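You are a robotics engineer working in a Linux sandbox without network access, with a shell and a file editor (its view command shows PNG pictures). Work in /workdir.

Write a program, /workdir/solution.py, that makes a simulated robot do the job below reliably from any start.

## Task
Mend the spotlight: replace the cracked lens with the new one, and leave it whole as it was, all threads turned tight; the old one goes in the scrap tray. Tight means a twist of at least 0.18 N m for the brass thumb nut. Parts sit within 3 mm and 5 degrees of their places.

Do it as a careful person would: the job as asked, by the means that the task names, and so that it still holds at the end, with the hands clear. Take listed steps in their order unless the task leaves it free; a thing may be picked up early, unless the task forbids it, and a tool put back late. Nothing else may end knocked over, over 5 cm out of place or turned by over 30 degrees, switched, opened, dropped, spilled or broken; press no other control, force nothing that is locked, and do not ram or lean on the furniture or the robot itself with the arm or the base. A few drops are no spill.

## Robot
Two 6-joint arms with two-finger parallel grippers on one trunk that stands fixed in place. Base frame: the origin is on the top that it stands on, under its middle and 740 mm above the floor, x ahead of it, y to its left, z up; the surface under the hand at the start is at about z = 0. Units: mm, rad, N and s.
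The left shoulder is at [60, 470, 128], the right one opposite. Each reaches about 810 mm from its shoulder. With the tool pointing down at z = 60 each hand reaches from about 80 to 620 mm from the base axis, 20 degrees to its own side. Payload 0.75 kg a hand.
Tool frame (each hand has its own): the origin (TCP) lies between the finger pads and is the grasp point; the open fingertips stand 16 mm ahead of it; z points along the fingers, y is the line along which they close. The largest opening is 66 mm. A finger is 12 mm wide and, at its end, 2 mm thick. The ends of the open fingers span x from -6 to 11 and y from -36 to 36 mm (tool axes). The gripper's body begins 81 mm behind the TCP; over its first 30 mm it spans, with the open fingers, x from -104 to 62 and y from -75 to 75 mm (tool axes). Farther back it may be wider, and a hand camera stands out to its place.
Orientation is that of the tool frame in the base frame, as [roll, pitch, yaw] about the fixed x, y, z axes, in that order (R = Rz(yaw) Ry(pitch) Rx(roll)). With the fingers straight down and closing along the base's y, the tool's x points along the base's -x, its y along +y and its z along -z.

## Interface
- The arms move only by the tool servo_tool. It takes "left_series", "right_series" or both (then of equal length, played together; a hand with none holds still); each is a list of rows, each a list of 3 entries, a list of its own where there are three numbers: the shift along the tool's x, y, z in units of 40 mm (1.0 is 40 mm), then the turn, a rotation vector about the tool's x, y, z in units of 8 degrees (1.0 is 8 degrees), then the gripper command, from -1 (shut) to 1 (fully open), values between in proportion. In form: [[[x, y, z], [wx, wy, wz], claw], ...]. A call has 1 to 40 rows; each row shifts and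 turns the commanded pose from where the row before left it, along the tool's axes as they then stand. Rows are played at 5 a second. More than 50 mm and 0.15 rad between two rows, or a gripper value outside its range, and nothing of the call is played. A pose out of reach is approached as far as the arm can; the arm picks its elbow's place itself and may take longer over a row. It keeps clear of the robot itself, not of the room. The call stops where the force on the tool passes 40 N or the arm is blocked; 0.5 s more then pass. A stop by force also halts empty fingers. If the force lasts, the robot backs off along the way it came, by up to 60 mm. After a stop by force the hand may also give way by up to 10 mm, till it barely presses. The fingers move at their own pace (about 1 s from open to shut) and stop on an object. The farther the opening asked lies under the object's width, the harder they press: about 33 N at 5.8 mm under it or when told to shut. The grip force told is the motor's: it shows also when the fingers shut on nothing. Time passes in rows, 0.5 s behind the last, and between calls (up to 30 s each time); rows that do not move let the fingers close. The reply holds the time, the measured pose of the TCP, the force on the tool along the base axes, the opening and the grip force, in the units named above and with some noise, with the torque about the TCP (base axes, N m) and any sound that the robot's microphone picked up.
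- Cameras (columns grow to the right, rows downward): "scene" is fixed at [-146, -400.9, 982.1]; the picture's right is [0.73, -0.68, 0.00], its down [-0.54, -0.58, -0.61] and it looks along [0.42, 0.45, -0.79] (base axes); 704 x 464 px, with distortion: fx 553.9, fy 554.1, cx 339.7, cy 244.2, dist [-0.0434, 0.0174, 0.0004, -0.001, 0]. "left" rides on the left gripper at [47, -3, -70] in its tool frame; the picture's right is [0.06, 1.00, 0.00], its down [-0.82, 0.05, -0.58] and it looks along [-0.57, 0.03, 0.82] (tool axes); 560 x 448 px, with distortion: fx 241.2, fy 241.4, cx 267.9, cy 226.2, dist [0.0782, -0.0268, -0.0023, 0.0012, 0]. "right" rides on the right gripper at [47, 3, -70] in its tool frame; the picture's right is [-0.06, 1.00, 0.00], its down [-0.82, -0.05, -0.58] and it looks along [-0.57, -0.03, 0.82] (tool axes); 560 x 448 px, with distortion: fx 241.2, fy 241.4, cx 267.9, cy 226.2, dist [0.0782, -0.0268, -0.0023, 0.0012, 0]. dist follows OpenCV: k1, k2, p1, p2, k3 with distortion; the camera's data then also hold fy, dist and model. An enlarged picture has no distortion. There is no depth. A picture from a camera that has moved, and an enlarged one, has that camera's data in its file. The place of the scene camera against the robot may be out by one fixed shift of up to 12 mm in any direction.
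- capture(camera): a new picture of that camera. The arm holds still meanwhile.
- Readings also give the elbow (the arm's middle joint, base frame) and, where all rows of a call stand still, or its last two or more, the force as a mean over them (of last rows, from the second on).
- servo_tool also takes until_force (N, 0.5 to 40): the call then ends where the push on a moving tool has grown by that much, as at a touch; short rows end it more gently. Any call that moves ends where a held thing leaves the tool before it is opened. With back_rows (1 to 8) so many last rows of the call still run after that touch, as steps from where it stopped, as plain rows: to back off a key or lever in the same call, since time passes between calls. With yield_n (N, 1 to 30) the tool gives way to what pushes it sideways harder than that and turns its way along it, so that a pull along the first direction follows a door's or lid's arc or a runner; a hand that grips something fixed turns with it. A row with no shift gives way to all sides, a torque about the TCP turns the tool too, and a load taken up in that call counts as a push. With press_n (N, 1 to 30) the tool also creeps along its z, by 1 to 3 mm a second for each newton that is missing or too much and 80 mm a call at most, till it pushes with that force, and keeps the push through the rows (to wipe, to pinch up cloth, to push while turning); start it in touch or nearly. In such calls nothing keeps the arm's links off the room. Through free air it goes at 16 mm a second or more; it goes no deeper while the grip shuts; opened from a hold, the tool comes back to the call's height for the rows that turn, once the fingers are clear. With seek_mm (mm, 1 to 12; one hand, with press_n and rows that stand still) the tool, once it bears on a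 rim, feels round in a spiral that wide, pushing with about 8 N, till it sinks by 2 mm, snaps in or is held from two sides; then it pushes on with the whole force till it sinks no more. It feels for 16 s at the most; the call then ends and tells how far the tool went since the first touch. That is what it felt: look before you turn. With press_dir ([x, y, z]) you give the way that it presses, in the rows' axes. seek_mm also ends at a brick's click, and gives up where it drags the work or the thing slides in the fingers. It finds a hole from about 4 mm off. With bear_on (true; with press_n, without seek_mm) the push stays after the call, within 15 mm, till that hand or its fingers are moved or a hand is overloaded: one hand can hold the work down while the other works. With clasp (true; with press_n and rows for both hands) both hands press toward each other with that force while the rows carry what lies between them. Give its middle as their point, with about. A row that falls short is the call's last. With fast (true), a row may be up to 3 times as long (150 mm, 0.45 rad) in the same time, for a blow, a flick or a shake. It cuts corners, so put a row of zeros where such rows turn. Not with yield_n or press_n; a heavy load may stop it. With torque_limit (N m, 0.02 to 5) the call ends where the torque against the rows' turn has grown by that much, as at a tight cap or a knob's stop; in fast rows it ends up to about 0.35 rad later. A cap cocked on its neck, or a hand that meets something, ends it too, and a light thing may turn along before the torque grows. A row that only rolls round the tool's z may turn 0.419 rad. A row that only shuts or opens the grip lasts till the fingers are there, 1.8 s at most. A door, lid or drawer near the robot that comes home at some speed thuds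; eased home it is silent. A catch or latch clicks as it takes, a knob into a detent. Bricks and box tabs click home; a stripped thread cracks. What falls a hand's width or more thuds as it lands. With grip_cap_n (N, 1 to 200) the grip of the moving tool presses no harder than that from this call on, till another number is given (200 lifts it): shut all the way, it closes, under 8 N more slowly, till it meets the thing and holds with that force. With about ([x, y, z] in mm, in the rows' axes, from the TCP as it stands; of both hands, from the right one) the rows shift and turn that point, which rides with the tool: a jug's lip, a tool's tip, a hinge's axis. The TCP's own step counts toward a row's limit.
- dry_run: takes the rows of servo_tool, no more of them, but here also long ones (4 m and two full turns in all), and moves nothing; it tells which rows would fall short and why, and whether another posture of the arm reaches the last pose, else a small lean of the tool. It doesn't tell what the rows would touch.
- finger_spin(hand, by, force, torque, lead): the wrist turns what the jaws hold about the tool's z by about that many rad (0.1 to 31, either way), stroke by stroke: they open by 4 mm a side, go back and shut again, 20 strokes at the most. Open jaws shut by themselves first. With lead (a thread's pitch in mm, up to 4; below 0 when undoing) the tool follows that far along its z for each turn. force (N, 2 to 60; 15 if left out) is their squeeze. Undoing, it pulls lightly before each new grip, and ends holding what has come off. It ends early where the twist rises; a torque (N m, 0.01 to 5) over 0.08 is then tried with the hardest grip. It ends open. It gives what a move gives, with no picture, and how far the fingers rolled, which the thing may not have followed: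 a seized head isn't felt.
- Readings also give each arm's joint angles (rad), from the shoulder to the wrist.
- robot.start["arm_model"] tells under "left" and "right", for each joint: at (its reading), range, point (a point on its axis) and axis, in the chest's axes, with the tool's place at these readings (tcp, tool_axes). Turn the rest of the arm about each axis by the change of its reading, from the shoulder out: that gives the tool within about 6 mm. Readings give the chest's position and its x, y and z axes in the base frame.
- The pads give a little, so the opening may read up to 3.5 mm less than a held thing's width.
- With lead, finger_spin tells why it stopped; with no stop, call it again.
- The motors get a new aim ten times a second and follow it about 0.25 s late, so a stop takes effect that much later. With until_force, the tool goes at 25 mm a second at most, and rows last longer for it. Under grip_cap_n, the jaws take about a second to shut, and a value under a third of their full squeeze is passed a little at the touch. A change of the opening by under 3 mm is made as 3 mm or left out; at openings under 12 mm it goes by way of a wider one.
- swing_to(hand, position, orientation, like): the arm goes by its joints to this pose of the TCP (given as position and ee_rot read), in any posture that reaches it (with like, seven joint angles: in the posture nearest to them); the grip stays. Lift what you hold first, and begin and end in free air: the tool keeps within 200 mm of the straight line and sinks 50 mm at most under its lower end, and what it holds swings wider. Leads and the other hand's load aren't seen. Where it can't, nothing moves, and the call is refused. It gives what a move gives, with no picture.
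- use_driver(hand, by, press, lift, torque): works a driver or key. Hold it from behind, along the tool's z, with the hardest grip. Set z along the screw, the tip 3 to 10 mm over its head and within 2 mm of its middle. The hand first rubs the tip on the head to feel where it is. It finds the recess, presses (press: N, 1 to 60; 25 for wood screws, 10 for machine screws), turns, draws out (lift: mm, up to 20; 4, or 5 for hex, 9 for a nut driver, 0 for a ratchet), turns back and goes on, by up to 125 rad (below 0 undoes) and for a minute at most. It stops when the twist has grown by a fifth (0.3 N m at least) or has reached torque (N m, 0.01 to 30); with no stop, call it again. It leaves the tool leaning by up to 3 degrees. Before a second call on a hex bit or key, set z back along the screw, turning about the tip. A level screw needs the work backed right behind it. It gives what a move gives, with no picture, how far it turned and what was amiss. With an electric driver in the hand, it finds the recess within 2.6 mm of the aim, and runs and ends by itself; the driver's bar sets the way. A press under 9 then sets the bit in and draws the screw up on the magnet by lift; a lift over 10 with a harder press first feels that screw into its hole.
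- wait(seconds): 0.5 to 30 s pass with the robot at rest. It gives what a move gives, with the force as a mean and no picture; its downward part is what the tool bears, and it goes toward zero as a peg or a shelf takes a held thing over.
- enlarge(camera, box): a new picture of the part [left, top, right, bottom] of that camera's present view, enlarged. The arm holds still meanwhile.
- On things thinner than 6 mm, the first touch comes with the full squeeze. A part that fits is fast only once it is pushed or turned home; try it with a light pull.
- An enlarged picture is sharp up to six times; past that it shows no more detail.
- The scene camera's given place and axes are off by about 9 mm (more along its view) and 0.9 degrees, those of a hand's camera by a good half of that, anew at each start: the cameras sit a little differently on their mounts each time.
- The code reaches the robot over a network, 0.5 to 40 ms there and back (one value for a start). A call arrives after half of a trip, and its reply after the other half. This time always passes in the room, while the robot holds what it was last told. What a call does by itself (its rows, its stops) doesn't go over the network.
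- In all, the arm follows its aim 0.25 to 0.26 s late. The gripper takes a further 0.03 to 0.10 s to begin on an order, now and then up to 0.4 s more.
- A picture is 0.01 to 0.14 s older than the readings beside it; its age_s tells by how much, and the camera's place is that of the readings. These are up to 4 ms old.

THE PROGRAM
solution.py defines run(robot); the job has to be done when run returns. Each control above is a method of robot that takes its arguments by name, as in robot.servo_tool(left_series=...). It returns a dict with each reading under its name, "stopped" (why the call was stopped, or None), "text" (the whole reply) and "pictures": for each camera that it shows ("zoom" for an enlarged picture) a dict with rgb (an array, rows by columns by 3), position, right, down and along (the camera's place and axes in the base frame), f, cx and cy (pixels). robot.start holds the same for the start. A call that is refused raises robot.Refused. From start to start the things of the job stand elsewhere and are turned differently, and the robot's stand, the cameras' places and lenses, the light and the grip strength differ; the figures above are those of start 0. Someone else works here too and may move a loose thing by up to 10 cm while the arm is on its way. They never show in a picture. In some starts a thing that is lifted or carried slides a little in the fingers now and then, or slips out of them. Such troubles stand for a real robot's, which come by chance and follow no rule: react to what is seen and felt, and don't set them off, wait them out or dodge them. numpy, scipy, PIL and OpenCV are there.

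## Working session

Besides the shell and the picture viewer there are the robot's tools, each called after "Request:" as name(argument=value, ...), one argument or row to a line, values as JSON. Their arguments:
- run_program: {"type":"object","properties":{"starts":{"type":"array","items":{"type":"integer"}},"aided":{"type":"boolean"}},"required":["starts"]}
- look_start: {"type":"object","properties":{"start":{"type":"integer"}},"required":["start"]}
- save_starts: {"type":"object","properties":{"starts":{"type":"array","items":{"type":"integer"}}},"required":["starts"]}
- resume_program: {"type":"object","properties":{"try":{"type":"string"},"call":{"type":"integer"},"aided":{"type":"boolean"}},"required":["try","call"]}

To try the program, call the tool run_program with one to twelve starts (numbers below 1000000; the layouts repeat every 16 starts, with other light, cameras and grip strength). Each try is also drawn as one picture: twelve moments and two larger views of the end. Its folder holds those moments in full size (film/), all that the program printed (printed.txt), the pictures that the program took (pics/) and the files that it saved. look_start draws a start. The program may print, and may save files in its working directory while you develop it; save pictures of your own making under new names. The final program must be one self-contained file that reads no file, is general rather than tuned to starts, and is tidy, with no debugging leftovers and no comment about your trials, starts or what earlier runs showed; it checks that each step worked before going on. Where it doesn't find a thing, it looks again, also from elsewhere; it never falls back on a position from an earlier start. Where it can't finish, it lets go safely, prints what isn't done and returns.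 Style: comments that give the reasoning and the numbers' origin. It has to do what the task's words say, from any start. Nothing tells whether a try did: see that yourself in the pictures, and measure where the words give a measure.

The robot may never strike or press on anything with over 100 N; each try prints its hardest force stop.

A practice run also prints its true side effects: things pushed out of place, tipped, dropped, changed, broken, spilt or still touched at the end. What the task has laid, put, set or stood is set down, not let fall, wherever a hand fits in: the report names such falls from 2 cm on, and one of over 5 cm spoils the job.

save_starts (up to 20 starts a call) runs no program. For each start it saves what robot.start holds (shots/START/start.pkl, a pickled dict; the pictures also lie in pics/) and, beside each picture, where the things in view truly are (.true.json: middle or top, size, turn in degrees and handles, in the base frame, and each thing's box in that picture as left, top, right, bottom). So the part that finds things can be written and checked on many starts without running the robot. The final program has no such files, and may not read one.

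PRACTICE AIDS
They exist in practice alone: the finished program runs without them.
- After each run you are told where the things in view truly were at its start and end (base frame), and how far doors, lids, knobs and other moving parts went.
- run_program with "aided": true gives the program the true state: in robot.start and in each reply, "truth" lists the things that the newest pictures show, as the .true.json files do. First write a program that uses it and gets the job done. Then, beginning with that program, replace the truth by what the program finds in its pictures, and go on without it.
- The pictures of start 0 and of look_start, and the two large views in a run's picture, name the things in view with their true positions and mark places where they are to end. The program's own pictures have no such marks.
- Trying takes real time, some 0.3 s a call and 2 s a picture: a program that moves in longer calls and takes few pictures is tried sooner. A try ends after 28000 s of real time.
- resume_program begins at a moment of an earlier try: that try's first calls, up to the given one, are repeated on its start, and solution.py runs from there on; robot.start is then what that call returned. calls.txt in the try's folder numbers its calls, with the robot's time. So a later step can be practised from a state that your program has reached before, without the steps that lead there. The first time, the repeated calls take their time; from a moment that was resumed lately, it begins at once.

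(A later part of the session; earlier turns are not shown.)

View /workdir/pics/ends046.png

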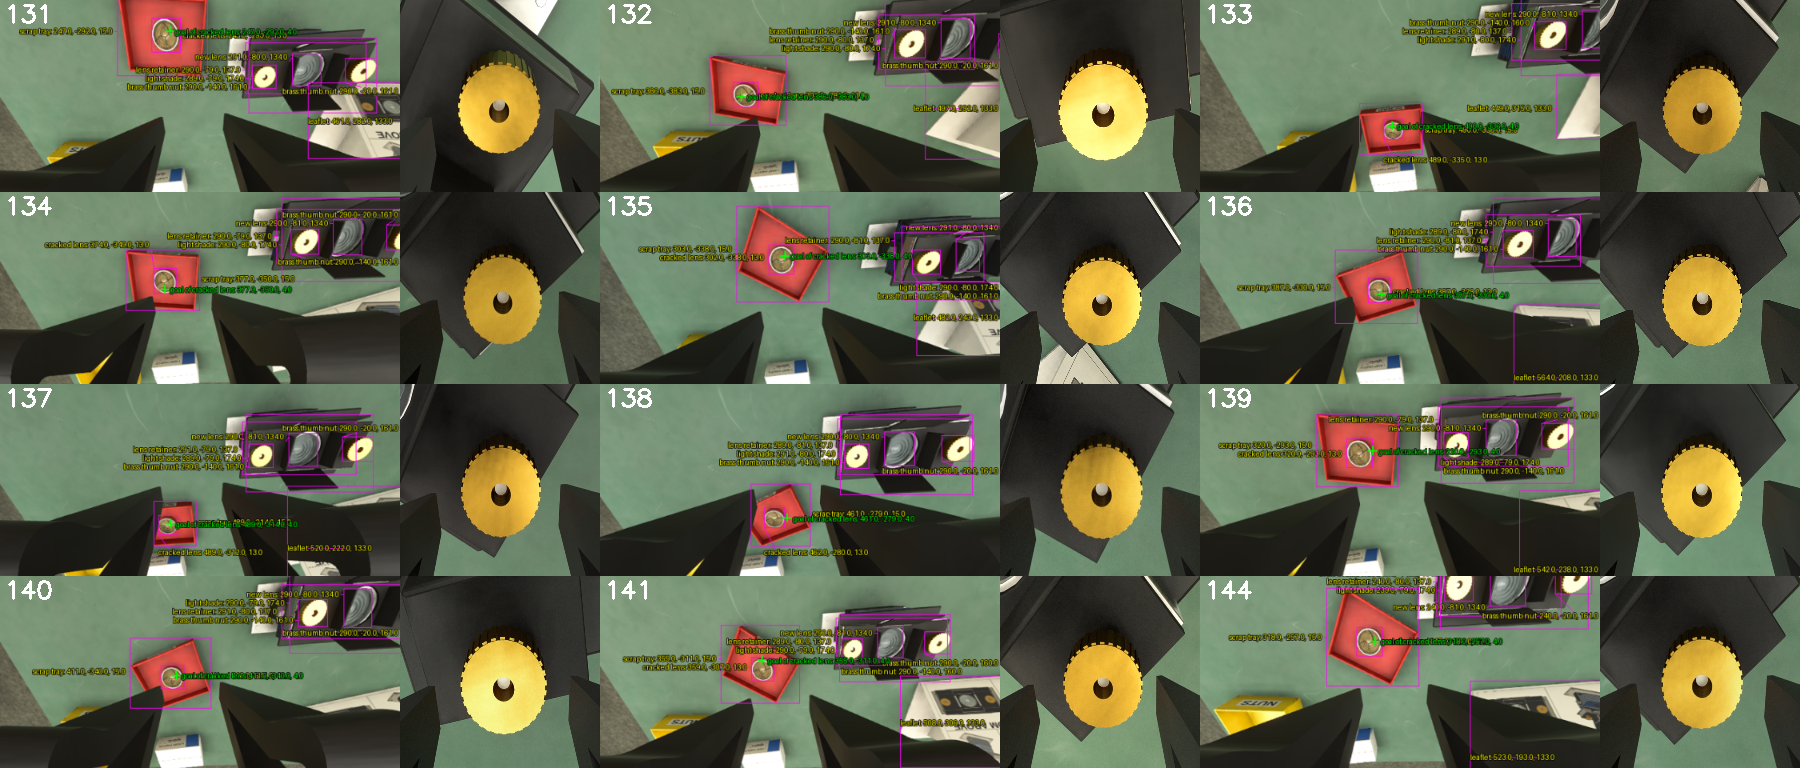

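Request:
run_program(
  starts=[142,143,145,146,70001,250016,333339,481212,600015,712345,840008,999989],
)

```text
start 142: the program ran to its end; ended at 772 s after 487 calls; force stops 0; side effects: none; picture: runs/047_start142/film.png
truly, at the start (base frame, mm): new lens middle [191.0, -4.0, 9.0], turned 142.0 degrees; lens retainer middle [290.0, -80.0, 137.0], turned -90.0 degrees; light shade middle [290.0, -80.0, 174.0], turned -90.0 degrees; brass thumb nut middle [290.0, -20.0, 160.0], turned -90.0 degrees; brass thumb nut middle [290.0, -140.0, 160.0], turned -90.0 degrees; cracked lens middle [290.0, -80.0, 134.0], turned -90.0 degrees; scrap tray top [462.0, -259.0, 4.0], turned -108.0 degrees; stopwatch middle [160.0, 340.0, 9.0], turned -78.0 degrees; scrap tray middle [462.0, -259.0, 15.0], turned -108.0 degrees
truly, at the end (base frame, mm): new lens middle [290.0, -81.0, 134.0], turned 10.0 degrees; lens retainer middle [289.0, -80.0, 137.0], turned -90.0 degrees; light shade middle [289.0, -79.0, 174.0], turned -90.0 degrees; brass thumb nut middle [290.0, -20.0, 161.0], turned 120.0 degrees; brass thumb nut middle [290.0, -140.0, 161.0], turned 121.0 degrees; cracked lens middle [466.0, -263.0, 13.0], turned -76.0 degrees; scrap tray top [462.0, -259.0, 4.0], turned -108.0 degrees; scrap tray middle [462.0, -259.0, 15.0], turned -108.0 degrees; stopwatch middle [160.0, 340.0, 9.0], turned -78.0 degrees
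The spotlight is mended.

start 143: the program ran to its end; ended at 907 s after 572 calls; force stops 0; side effects: none; picture: runs/047_start143/film.png
truly, at the start (base frame, mm): new lens middle [374.0, 43.0, 9.0], turned -86.0 degrees; lens retainer middle [290.0, -80.0, 137.0], turned -90.0 degrees; light shade middle [290.0, -80.0, 174.0], turned -90.0 degrees; brass thumb nut middle [290.0, -20.0, 160.0], turned -90.0 degrees; brass thumb nut middle [290.0, -140.0, 160.0], turned -90.0 degrees; cracked lens middle [290.0, -80.0, 134.0], turned -90.0 degrees; scrap tray top [250.0, -302.0, 4.0], turned -123.0 degrees; scrap tray middle [250.0, -302.0, 15.0], turned -123.0 degrees; stopwatch middle [160.0, 340.0, 9.0], turned -78.0 degrees; leaflet middle [547.0, 313.0, 133.0], turned -91.0 degrees
truly, at the end (base frame, mm): new lens middle [290.0, -81.0, 134.0], turned 49.0 degrees; lens retainer middle [289.0, -81.0, 137.0], turned -90.0 degrees; light shade middle [289.0, -80.0, 174.0], turned -90.0 degrees; brass thumb nut middle [290.0, -20.0, 161.0], turned 122.0 degrees; brass thumb nut middle [290.0, -140.0, 161.0], turned 123.0 degrees; cracked lens middle [247.0, -297.0, 13.0], turned -104.0 degrees; scrap tray top [250.0, -302.0, 4.0], turned -123.0 degrees; scrap tray middle [250.0, -302.0, 15.0], turned -123.0 degrees; stopwatch middle [160.0, 340.0, 9.0], turned -78.0 degrees; leaflet middle [547.0, 313.0, 133.0], turned -91.0 degrees
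The spotlight is mended.

start 145: the program ran to its end; ended at 854 s after 543 calls; force stops 0; side effects: none; picture: runs/047_start145/film.png
truly, at the start (base frame, mm): new lens middle [295.0, 115.0, 9.0], turned -91.0 degrees; lens retainer middle [290.0, -80.0, 137.0], turned -90.0 degrees; light shade middle [290.0, -80.0, 174.0], turned -90.0 degrees; brass thumb nut middle [290.0, -20.0, 160.0], turned -90.0 degrees; brass thumb nut middle [290.0, -140.0, 160.0], turned -90.0 degrees; cracked lens middle [290.0, -80.0, 134.0], turned -90.0 degrees; scrap tray top [466.0, -253.0, 4.0], turned -115.0 degrees; stopwatch middle [160.0, 340.0, 9.0], turned -78.0 degrees; scrap tray middle [466.0, -253.0, 15.0], turned -115.0 degrees
truly, at the end (base frame, mm): new lens middle [289.0, -80.0, 134.0], turned 50.0 degrees; lens retainer middle [290.0, -79.0, 137.0], turned -90.0 degrees; light shade middle [290.0, -79.0, 174.0], turned -90.0 degrees; brass thumb nut middle [290.0, -20.0, 161.0], turned 121.0 degrees; brass thumb nut middle [290.0, -140.0, 161.0], turned 142.0 degrees; cracked lens middle [466.0, -252.0, 13.0], turned -106.0 degrees; scrap tray top [466.0, -253.0, 4.0], turned -115.0 degrees; stopwatch middle [160.0, 340.0, 9.0], turned -78.0 degrees; scrap tray middle [466.0, -253.0, 15.0], turned -115.0 degrees
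Trying again: the new lens has left the fingers.
The spotlight is mended.

start 146: the program ran to its end; ended at 813 s after 513 calls; force stops 0; side effects: none; picture: runs/047_start146/film.png
truly, at the start (base frame, mm): new lens middle [154.0, -2.0, 9.0], turned 41.0 degrees; lens retainer middle [290.0, -80.0, 137.0], turned -90.0 degrees; light shade middle [290.0, -80.0, 174.0], turned -90.0 degrees; brass thumb nut middle [290.0, -20.0, 160.0], turned -90.0 degrees; brass thumb nut middle [290.0, -140.0, 160.0], turned -90.0 degrees; cracked lens middle [290.0, -80.0, 134.0], turned -90.0 degrees; scrap tray top [449.0, -336.0, 4.0], turned -99.0 degrees; stopwatch middle [160.0, 340.0, 9.0], turned -78.0 degrees; scrap tray middle [449.0, -336.0, 15.0], turned -99.0 degrees; leaflet middle [555.0, 238.0, 133.0], turned -110.0 degrees
truly, at the end (base frame, mm): new lens middle [290.0, -80.0, 134.0], turned 11.0 degrees; lens retainer middle [289.0, -80.0, 137.0], turned -90.0 degrees; light shade middle [290.0, -79.0, 174.0], turned -91.0 degrees; brass thumb nut middle [290.0, -20.0, 161.0], turned 59.0 degrees; brass thumb nut middle [290.0, -140.0, 161.0], turned 119.0 degrees; cracked lens middle [448.0, -335.0, 13.0], turned -75.0 degrees; scrap tray top [449.0, -336.0, 4.0], turned -99.0 degrees; stopwatch middle [160.0, 340.0, 9.0], turned -78.0 degrees; scrap tray middle [449.0, -336.0, 15.0], turned -99.0 degrees; leaflet middle [555.0, 238.0, 133.0], turned -110.0 degrees
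The spotlight is mended.

start 70001: the program ran to its end; ended at 810 s after 511 calls; force stops 0; side effects: none; picture: runs/047_start70001/film.png
truly, at the start (base frame, mm): new lens middle [295.0, 115.0, 9.0], turned -91.0 degrees; lens retainer middle [290.0, -80.0, 137.0], turned -90.0 degrees; light shade middle [290.0, -80.0, 174.0], turned -90.0 degrees; brass thumb nut middle [290.0, -20.0, 160.0], turned -90.0 degrees; brass thumb nut middle [290.0, -140.0, 160.0], turned -90.0 degrees; cracked lens middle [290.0, -80.0, 134.0], turned -90.0 degrees; scrap tray top [466.0, -253.0, 4.0], turned -115.0 degrees; stopwatch middle [160.0, 340.0, 9.0], turned -78.0 degrees; scrap tray middle [466.0, -253.0, 15.0], turned -115.0 degrees
truly, at the end (base frame, mm): new lens middle [290.0, -79.0, 134.0], turned -15.0 degrees; lens retainer middle [291.0, -80.0, 137.0], turned -90.0 degrees; light shade middle [290.0, -80.0, 174.0], turned -90.0 degrees; brass thumb nut middle [290.0, -20.0, 161.0], turned 132.0 degrees; brass thumb nut middle [290.0, -140.0, 161.0], turned 120.0 degrees; cracked lens middle [466.0, -253.0, 13.0], turned -90.0 degrees; scrap tray top [466.0, -253.0, 4.0], turned -115.0 degrees; stopwatch middle [160.0, 340.0, 9.0], turned -78.0 degrees; scrap tray middle [466.0, -253.0, 15.0], turned -115.0 degrees
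The spotlight is mended.

start 250016: the program ran to its end; ended at 909 s after 563 calls; force stops 0; side effects: none; picture: runs/047_start250016/film.png
truly, at the start (base frame, mm): new lens middle [325.0, 163.0, 9.0], turned 29.0 degrees; lens retainer middle [240.0, -80.0, 137.0], turned -90.0 degrees; light shade middle [240.0, -80.0, 174.0], turned -90.0 degrees; brass thumb nut middle [240.0, -20.0, 160.0], turned -90.0 degrees; brass thumb nut middle [240.0, -140.0, 160.0], turned -90.0 degrees; cracked lens middle [240.0, -80.0, 134.0], turned -90.0 degrees; scrap tray top [318.0, -257.0, 4.0], turned -119.0 degrees; scrap tray middle [318.0, -257.0, 15.0], turned -119.0 degrees; stopwatch middle [110.0, 340.0, 9.0], turned -78.0 degrees; small carton middle [590.0, -340.0, 30.0], turned -84.0 degrees; leaflet middle [523.0, 193.0, 133.0], turned -87.0 degrees
truly, at the end (base frame, mm): new lens middle [240.0, -80.0, 134.0], turned 119.0 degrees; lens retainer middle [239.0, -80.0, 137.0], turned -90.0 degrees; light shade middle [239.0, -79.0, 174.0], turned -90.0 degrees; brass thumb nut middle [240.0, -20.0, 161.0], turned -37.0 degrees; brass thumb nut middle [240.0, -140.0, 161.0], turned -147.0 degrees; cracked lens middle [317.0, -260.0, 13.0], turned -90.0 degrees; scrap tray top [318.0, -257.0, 4.0], turned -119.0 degrees; scrap tray middle [318.0, -257.0, 15.0], turned -119.0 degrees; stopwatch middle [110.0, 340.0, 9.0], turned -78.0 degrees; small carton middle [590.0, -340.0, 30.0], turned -84.0 degrees; leaflet middle [523.0, 193.0, 133.0], turned -87.0 degrees
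The spotlight is mended.

start 333339: the program ran to its end; ended at 1103 s after 700 calls; force stops 0; side effects: none; picture: runs/047_start333339/film.png
truly, at the start (base frame, mm): new lens middle [288.0, 76.0, 9.0], turned 167.0 degrees; lens retainer middle [290.0, -80.0, 137.0], turned -90.0 degrees; light shade middle [290.0, -80.0, 174.0], turned -90.0 degrees; brass thumb nut middle [290.0, -20.0, 160.0], turned -90.0 degrees; brass thumb nut middle [290.0, -140.0, 160.0], turned -90.0 degrees; cracked lens middle [290.0, -80.0, 134.0], turned -90.0 degrees; scrap tray top [320.0, -293.0, 4.0], turned -98.0 degrees; scrap tray middle [320.0, -293.0, 15.0], turned -98.0 degrees; stopwatch middle [160.0, 340.0, 9.0], turned -78.0 degrees; leaflet middle [542.0, 238.0, 133.0], turned -85.0 degrees
truly, at the end (base frame, mm): new lens middle [290.0, -81.0, 134.0], turned -113.0 degrees; lens retainer middle [290.0, -80.0, 137.0], turned -90.0 degrees; light shade middle [289.0, -79.0, 174.0], turned -90.0 degrees; brass thumb nut middle [290.0, -20.0, 161.0], turned 38.0 degrees; brass thumb nut middle [290.0, -140.0, 161.0], turned 120.0 degrees; cracked lens middle [322.0, -293.0, 13.0], turned -18.0 degrees; scrap tray top [320.0, -293.0, 4.0], turned -98.0 degrees; scrap tray middle [320.0, -293.0, 15.0], turned -98.0 degrees; stopwatch middle [160.0, 340.0, 9.0], turned -78.0 degrees; leaflet middle [542.0, 238.0, 133.0], turned -85.0 degrees
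Trying again: the retainer has left the fingers.
Trying again: the retainer finds no footing there.
Trying again: the right arm can't get there.
The spotlight is mended.

start 481212: the program ran to its end; ended at 898 s after 581 calls; force stops 0; side effects: none; picture: runs/047_start481212/film.png
truly, at the start (base frame, mm): new lens middle [342.0, 68.0, 9.0], turned -11.0 degrees; lens retainer middle [290.0, -80.0, 137.0], turned -90.0 degrees; light shade middle [290.0, -80.0, 174.0], turned -90.0 degrees; brass thumb nut middle [290.0, -20.0, 160.0], turned -90.0 degrees; brass thumb nut middle [290.0, -140.0, 160.0], turned -90.0 degrees; cracked lens middle [290.0, -80.0, 134.0], turned -90.0 degrees; scrap tray top [411.0, -340.0, 4.0], turned -72.0 degrees; scrap tray middle [411.0, -340.0, 15.0], turned -72.0 degrees; stopwatch middle [160.0, 340.0, 9.0], turned -78.0 degrees
truly, at the end (base frame, mm): new lens middle [290.0, -81.0, 134.0], turned 93.0 degrees; lens retainer middle [291.0, -79.0, 137.0], turned -90.0 degrees; light shade middle [289.0, -80.0, 174.0], turned -90.0 degrees; brass thumb nut middle [290.0, -20.0, 161.0], turned 166.0 degrees; brass thumb nut middle [290.0, -140.0, 161.0], turned 75.0 degrees; cracked lens middle [410.0, -340.0, 13.0], turned -46.0 degrees; scrap tray top [411.0, -340.0, 4.0], turned -72.0 degrees; scrap tray middle [411.0, -340.0, 15.0], turned -72.0 degrees; stopwatch middle [160.0, 340.0, 9.0], turned -78.0 degrees
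The spotlight is mended.

start 600015: the program ran to its end; ended at 887 s after 565 calls; force stops 0; side effects: none; picture: runs/047_start600015/film.png
truly, at the start (base frame, mm): new lens middle [374.0, 43.0, 9.0], turned -86.0 degrees; lens retainer middle [290.0, -80.0, 137.0], turned -90.0 degrees; light shade middle [290.0, -80.0, 174.0], turned -90.0 degrees; brass thumb nut middle [290.0, -20.0, 160.0], turned -90.0 degrees; brass thumb nut middle [290.0, -140.0, 160.0], turned -90.0 degrees; cracked lens middle [290.0, -80.0, 134.0], turned -90.0 degrees; scrap tray top [250.0, -302.0, 4.0], turned -123.0 degrees; scrap tray middle [250.0, -302.0, 15.0], turned -123.0 degrees; stopwatch middle [160.0, 340.0, 9.0], turned -78.0 degrees; leaflet middle [547.0, 313.0, 133.0], turned -91.0 degrees
truly, at the end (base frame, mm): new lens middle [290.0, -81.0, 134.0], turned 50.0 degrees; lens retainer middle [290.0, -81.0, 137.0], turned -89.0 degrees; light shade middle [289.0, -79.0, 174.0], turned -90.0 degrees; brass thumb nut middle [290.0, -20.0, 161.0], turned 121.0 degrees; brass thumb nut middle [290.0, -140.0, 161.0], turned 145.0 degrees; cracked lens middle [243.0, -299.0, 13.0], turned 32.0 degrees; scrap tray top [250.0, -302.0, 4.0], turned -123.0 degrees; scrap tray middle [250.0, -302.0, 15.0], turned -123.0 degrees; stopwatch middle [160.0, 340.0, 9.0], turned -78.0 degrees; leaflet middle [547.0, 313.0, 133.0], turned -91.0 degrees
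The spotlight is mended.

start 712345: the program ran to its end; ended at 770 s after 484 calls; force stops 0; side effects: none; picture: runs/047_start712345/film.png
truly, at the start (base frame, mm): new lens middle [398.0, -106.0, 9.0], turned 155.0 degrees; lens retainer middle [290.0, -80.0, 137.0], turned -90.0 degrees; light shade middle [290.0, -80.0, 174.0], turned -90.0 degrees; brass thumb nut middle [290.0, -20.0, 160.0], turned -90.0 degrees; brass thumb nut middle [290.0, -140.0, 160.0], turned -90.0 degrees; cracked lens middle [290.0, -80.0, 134.0], turned -90.0 degrees; scrap tray top [489.0, -314.0, 4.0], turned -87.0 degrees; stopwatch middle [160.0, 340.0, 9.0], turned -78.0 degrees; leaflet middle [520.0, 222.0, 133.0], turned -74.0 degrees; scrap tray middle [489.0, -314.0, 15.0], turned -87.0 degrees
truly, at the end (base frame, mm): new lens middle [290.0, -81.0, 134.0], turned 140.0 degrees; lens retainer middle [291.0, -80.0, 137.0], turned -90.0 degrees; light shade middle [290.0, -79.0, 174.0], turned -91.0 degrees; brass thumb nut middle [290.0, -20.0, 161.0], turned 127.0 degrees; brass thumb nut middle [290.0, -140.0, 161.0], turned 72.0 degrees; cracked lens middle [483.0, -315.0, 13.0], turned -60.0 degrees; scrap tray top [489.0, -314.0, 4.0], turned -87.0 degrees; stopwatch middle [160.0, 340.0, 9.0], turned -78.0 degrees; scrap tray middle [489.0, -314.0, 15.0], turned -87.0 degrees; leaflet middle [520.0, 222.0, 133.0], turned -74.0 degrees
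The spotlight is mended.

start 840008: the program ran to its end; ended at 796 s after 492 calls; force stops 0; side effects: none; picture: runs/047_start840008/film.png
truly, at the start (base frame, mm): new lens middle [286.0, 87.0, 9.0], turned -161.0 degrees; lens retainer middle [290.0, -80.0, 137.0], turned -90.0 degrees; light shade middle [290.0, -80.0, 174.0], turned -90.0 degrees; brass thumb nut middle [290.0, -20.0, 160.0], turned -90.0 degrees; brass thumb nut middle [290.0, -140.0, 160.0], turned -90.0 degrees; cracked lens middle [290.0, -80.0, 134.0], turned -90.0 degrees; scrap tray top [387.0, -330.0, 4.0], turned -74.0 degrees; scrap tray middle [387.0, -330.0, 15.0], turned -74.0 degrees; stopwatch middle [160.0, 340.0, 9.0], turned -78.0 degrees; leaflet middle [564.0, 208.0, 133.0], turned -96.0 degrees
truly, at the end (base frame, mm): new lens middle [291.0, -80.0, 134.0], turned 125.0 degrees; lens retainer middle [290.0, -81.0, 137.0], turned -90.0 degrees; light shade middle [289.0, -80.0, 174.0], turned -90.0 degrees; brass thumb nut middle [290.0, -20.0, 161.0], turned 121.0 degrees; brass thumb nut middle [290.0, -140.0, 161.0], turned 120.0 degrees; cracked lens middle [385.0, -334.0, 13.0], turned -45.0 degrees; scrap tray top [387.0, -330.0, 4.0], turned -74.0 degrees; scrap tray middle [387.0, -330.0, 15.0], turned -74.0 degrees; stopwatch middle [160.0, 340.0, 9.0], turned -78.0 degrees; leaflet middle [564.0, 208.0, 133.0], turned -96.0 degrees
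The spotlight is mended.

start 999989: the program ran to its end; ended at 787 s after 495 calls; force stops 0; side effects: none; picture: runs/047_start999989/film.png
truly, at the start (base frame, mm): new lens middle [246.0, -220.0, 9.0], turned -28.0 degrees; lens retainer middle [290.0, -80.0, 137.0], turned -90.0 degrees; light shade middle [290.0, -80.0, 174.0], turned -90.0 degrees; brass thumb nut middle [290.0, -20.0, 160.0], turned -90.0 degrees; brass thumb nut middle [290.0, -140.0, 160.0], turned -90.0 degrees; cracked lens middle [290.0, -80.0, 134.0], turned -90.0 degrees; scrap tray top [490.0, -336.0, 4.0], turned -87.0 degrees; leaflet middle [449.0, 315.0, 133.0], turned -89.0 degrees; stopwatch middle [160.0, 340.0, 9.0], turned -78.0 degrees; scrap tray middle [490.0, -336.0, 15.0], turned -87.0 degrees
truly, at the end (base frame, mm): new lens middle [291.0, -80.0, 134.0], turned 48.0 degrees; lens retainer middle [291.0, -81.0, 137.0], turned -90.0 degrees; light shade middle [289.0, -79.0, 174.0], turned -90.0 degrees; brass thumb nut middle [290.0, -20.0, 161.0], turned 149.0 degrees; brass thumb nut middle [290.0, -140.0, 161.0], turned 76.0 degrees; cracked lens middle [487.0, -343.0, 13.0], turned -45.0 degrees; scrap tray top [490.0, -336.0, 4.0], turned -87.0 degrees; leaflet middle [449.0, 315.0, 133.0], turned -89.0 degrees; stopwatch middle [160.0, 340.0, 9.0], turned -78.0 degrees; scrap tray middle [490.0, -336.0, 15.0], turned -87.0 degrees
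The spotlight is mended.
```

```bash
cd /workdir; md5sum solution.py runs/047_start142/solution.py; python3 - <<'EOF'
import cv2,glob,numpy as np
T=[]
for r in sorted(glob.glob('/workdir/runs/047_*')):
    im=cv2.resize(cv2.imread(r+'/film.png')[600:860,710:1210],(450,234))
    cv2.putText(im,r.split('start')[1],(4,22),0,.8,(255,255,255),2);T.append(im)
cv2.imwrite('/workdir/pics/ends047.png',np.vstack([np.hstack(T[i:i+4]) for i in range(0,12,4)]))
print('ok',len(T))
EOF
cat runs/04[67]_*/printed.txt | sort | uniq -c; echo; grep -l 'left the fingers' runs/04[67]_*/printed.txt | wc -l; grep -l 'not where' runs/04[67]_*/printed.txt | wc -l
```

```text
f6ca4793c6d533cb623f1e7e617cbb47  solution.py
f6ca4793c6d533cb623f1e7e617cbb47  runs/047_start142/solution.py
ok 12
     24 The spotlight is mended.
      1 Trying again: the cracked lens has left the fingers.
      1 Trying again: the left nut is not where it was.
      3 Trying again: the new lens has left the fingers.
      1 Trying again: the new lens is not where it was.
      1 Trying again: the retainer finds no footing there.
      1 Trying again: the retainer has left the fingers.
      1 Trying again: the retainer is not where it was.
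      1 Trying again: the right arm can't get there.
      2 Trying again: the right nut is not where it was.

5
5
```

View /workdir/pics/ends047.png

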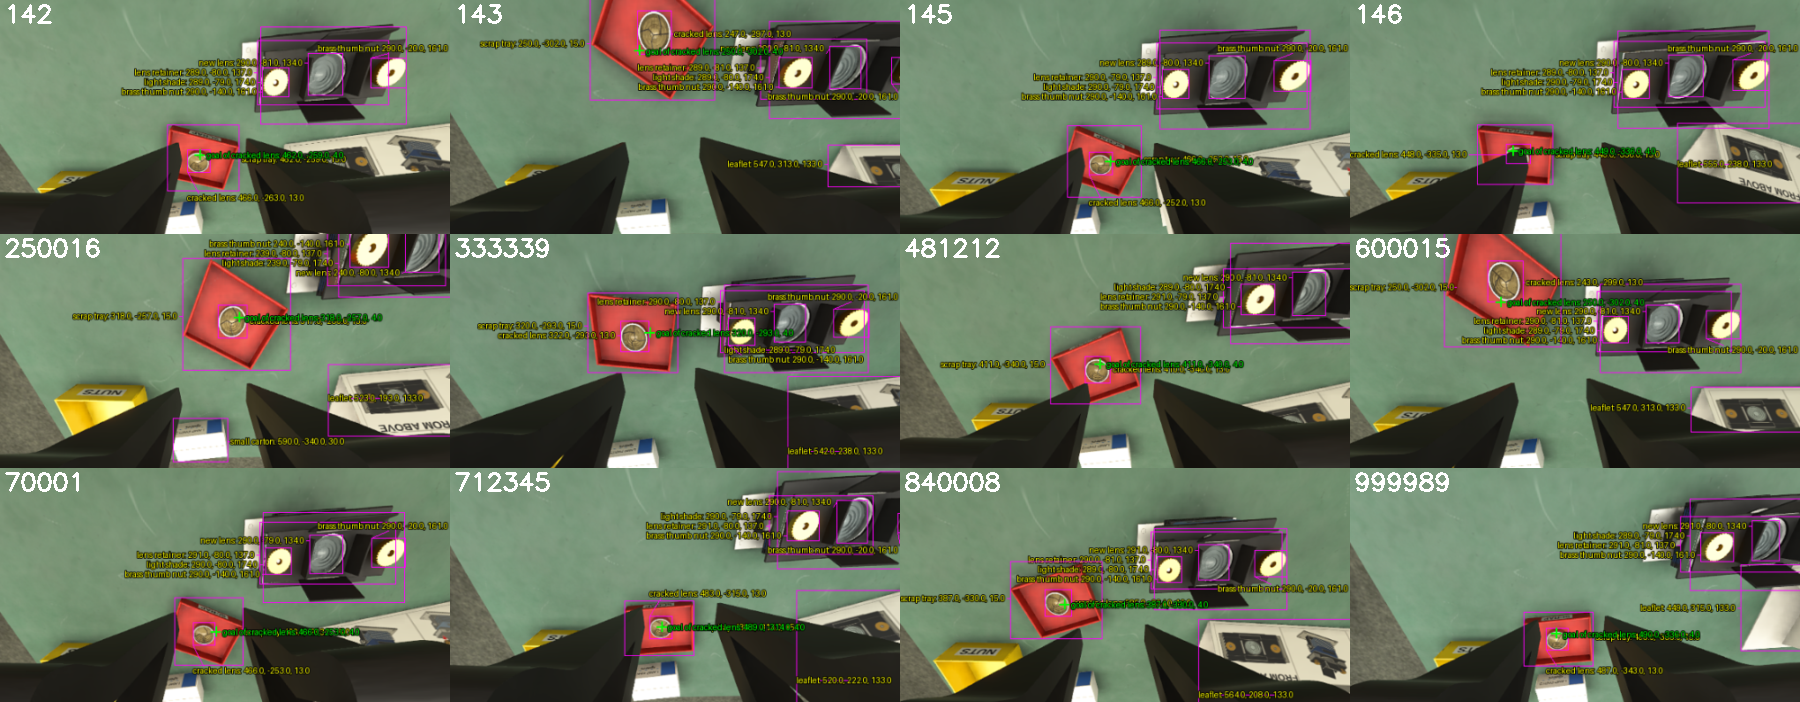

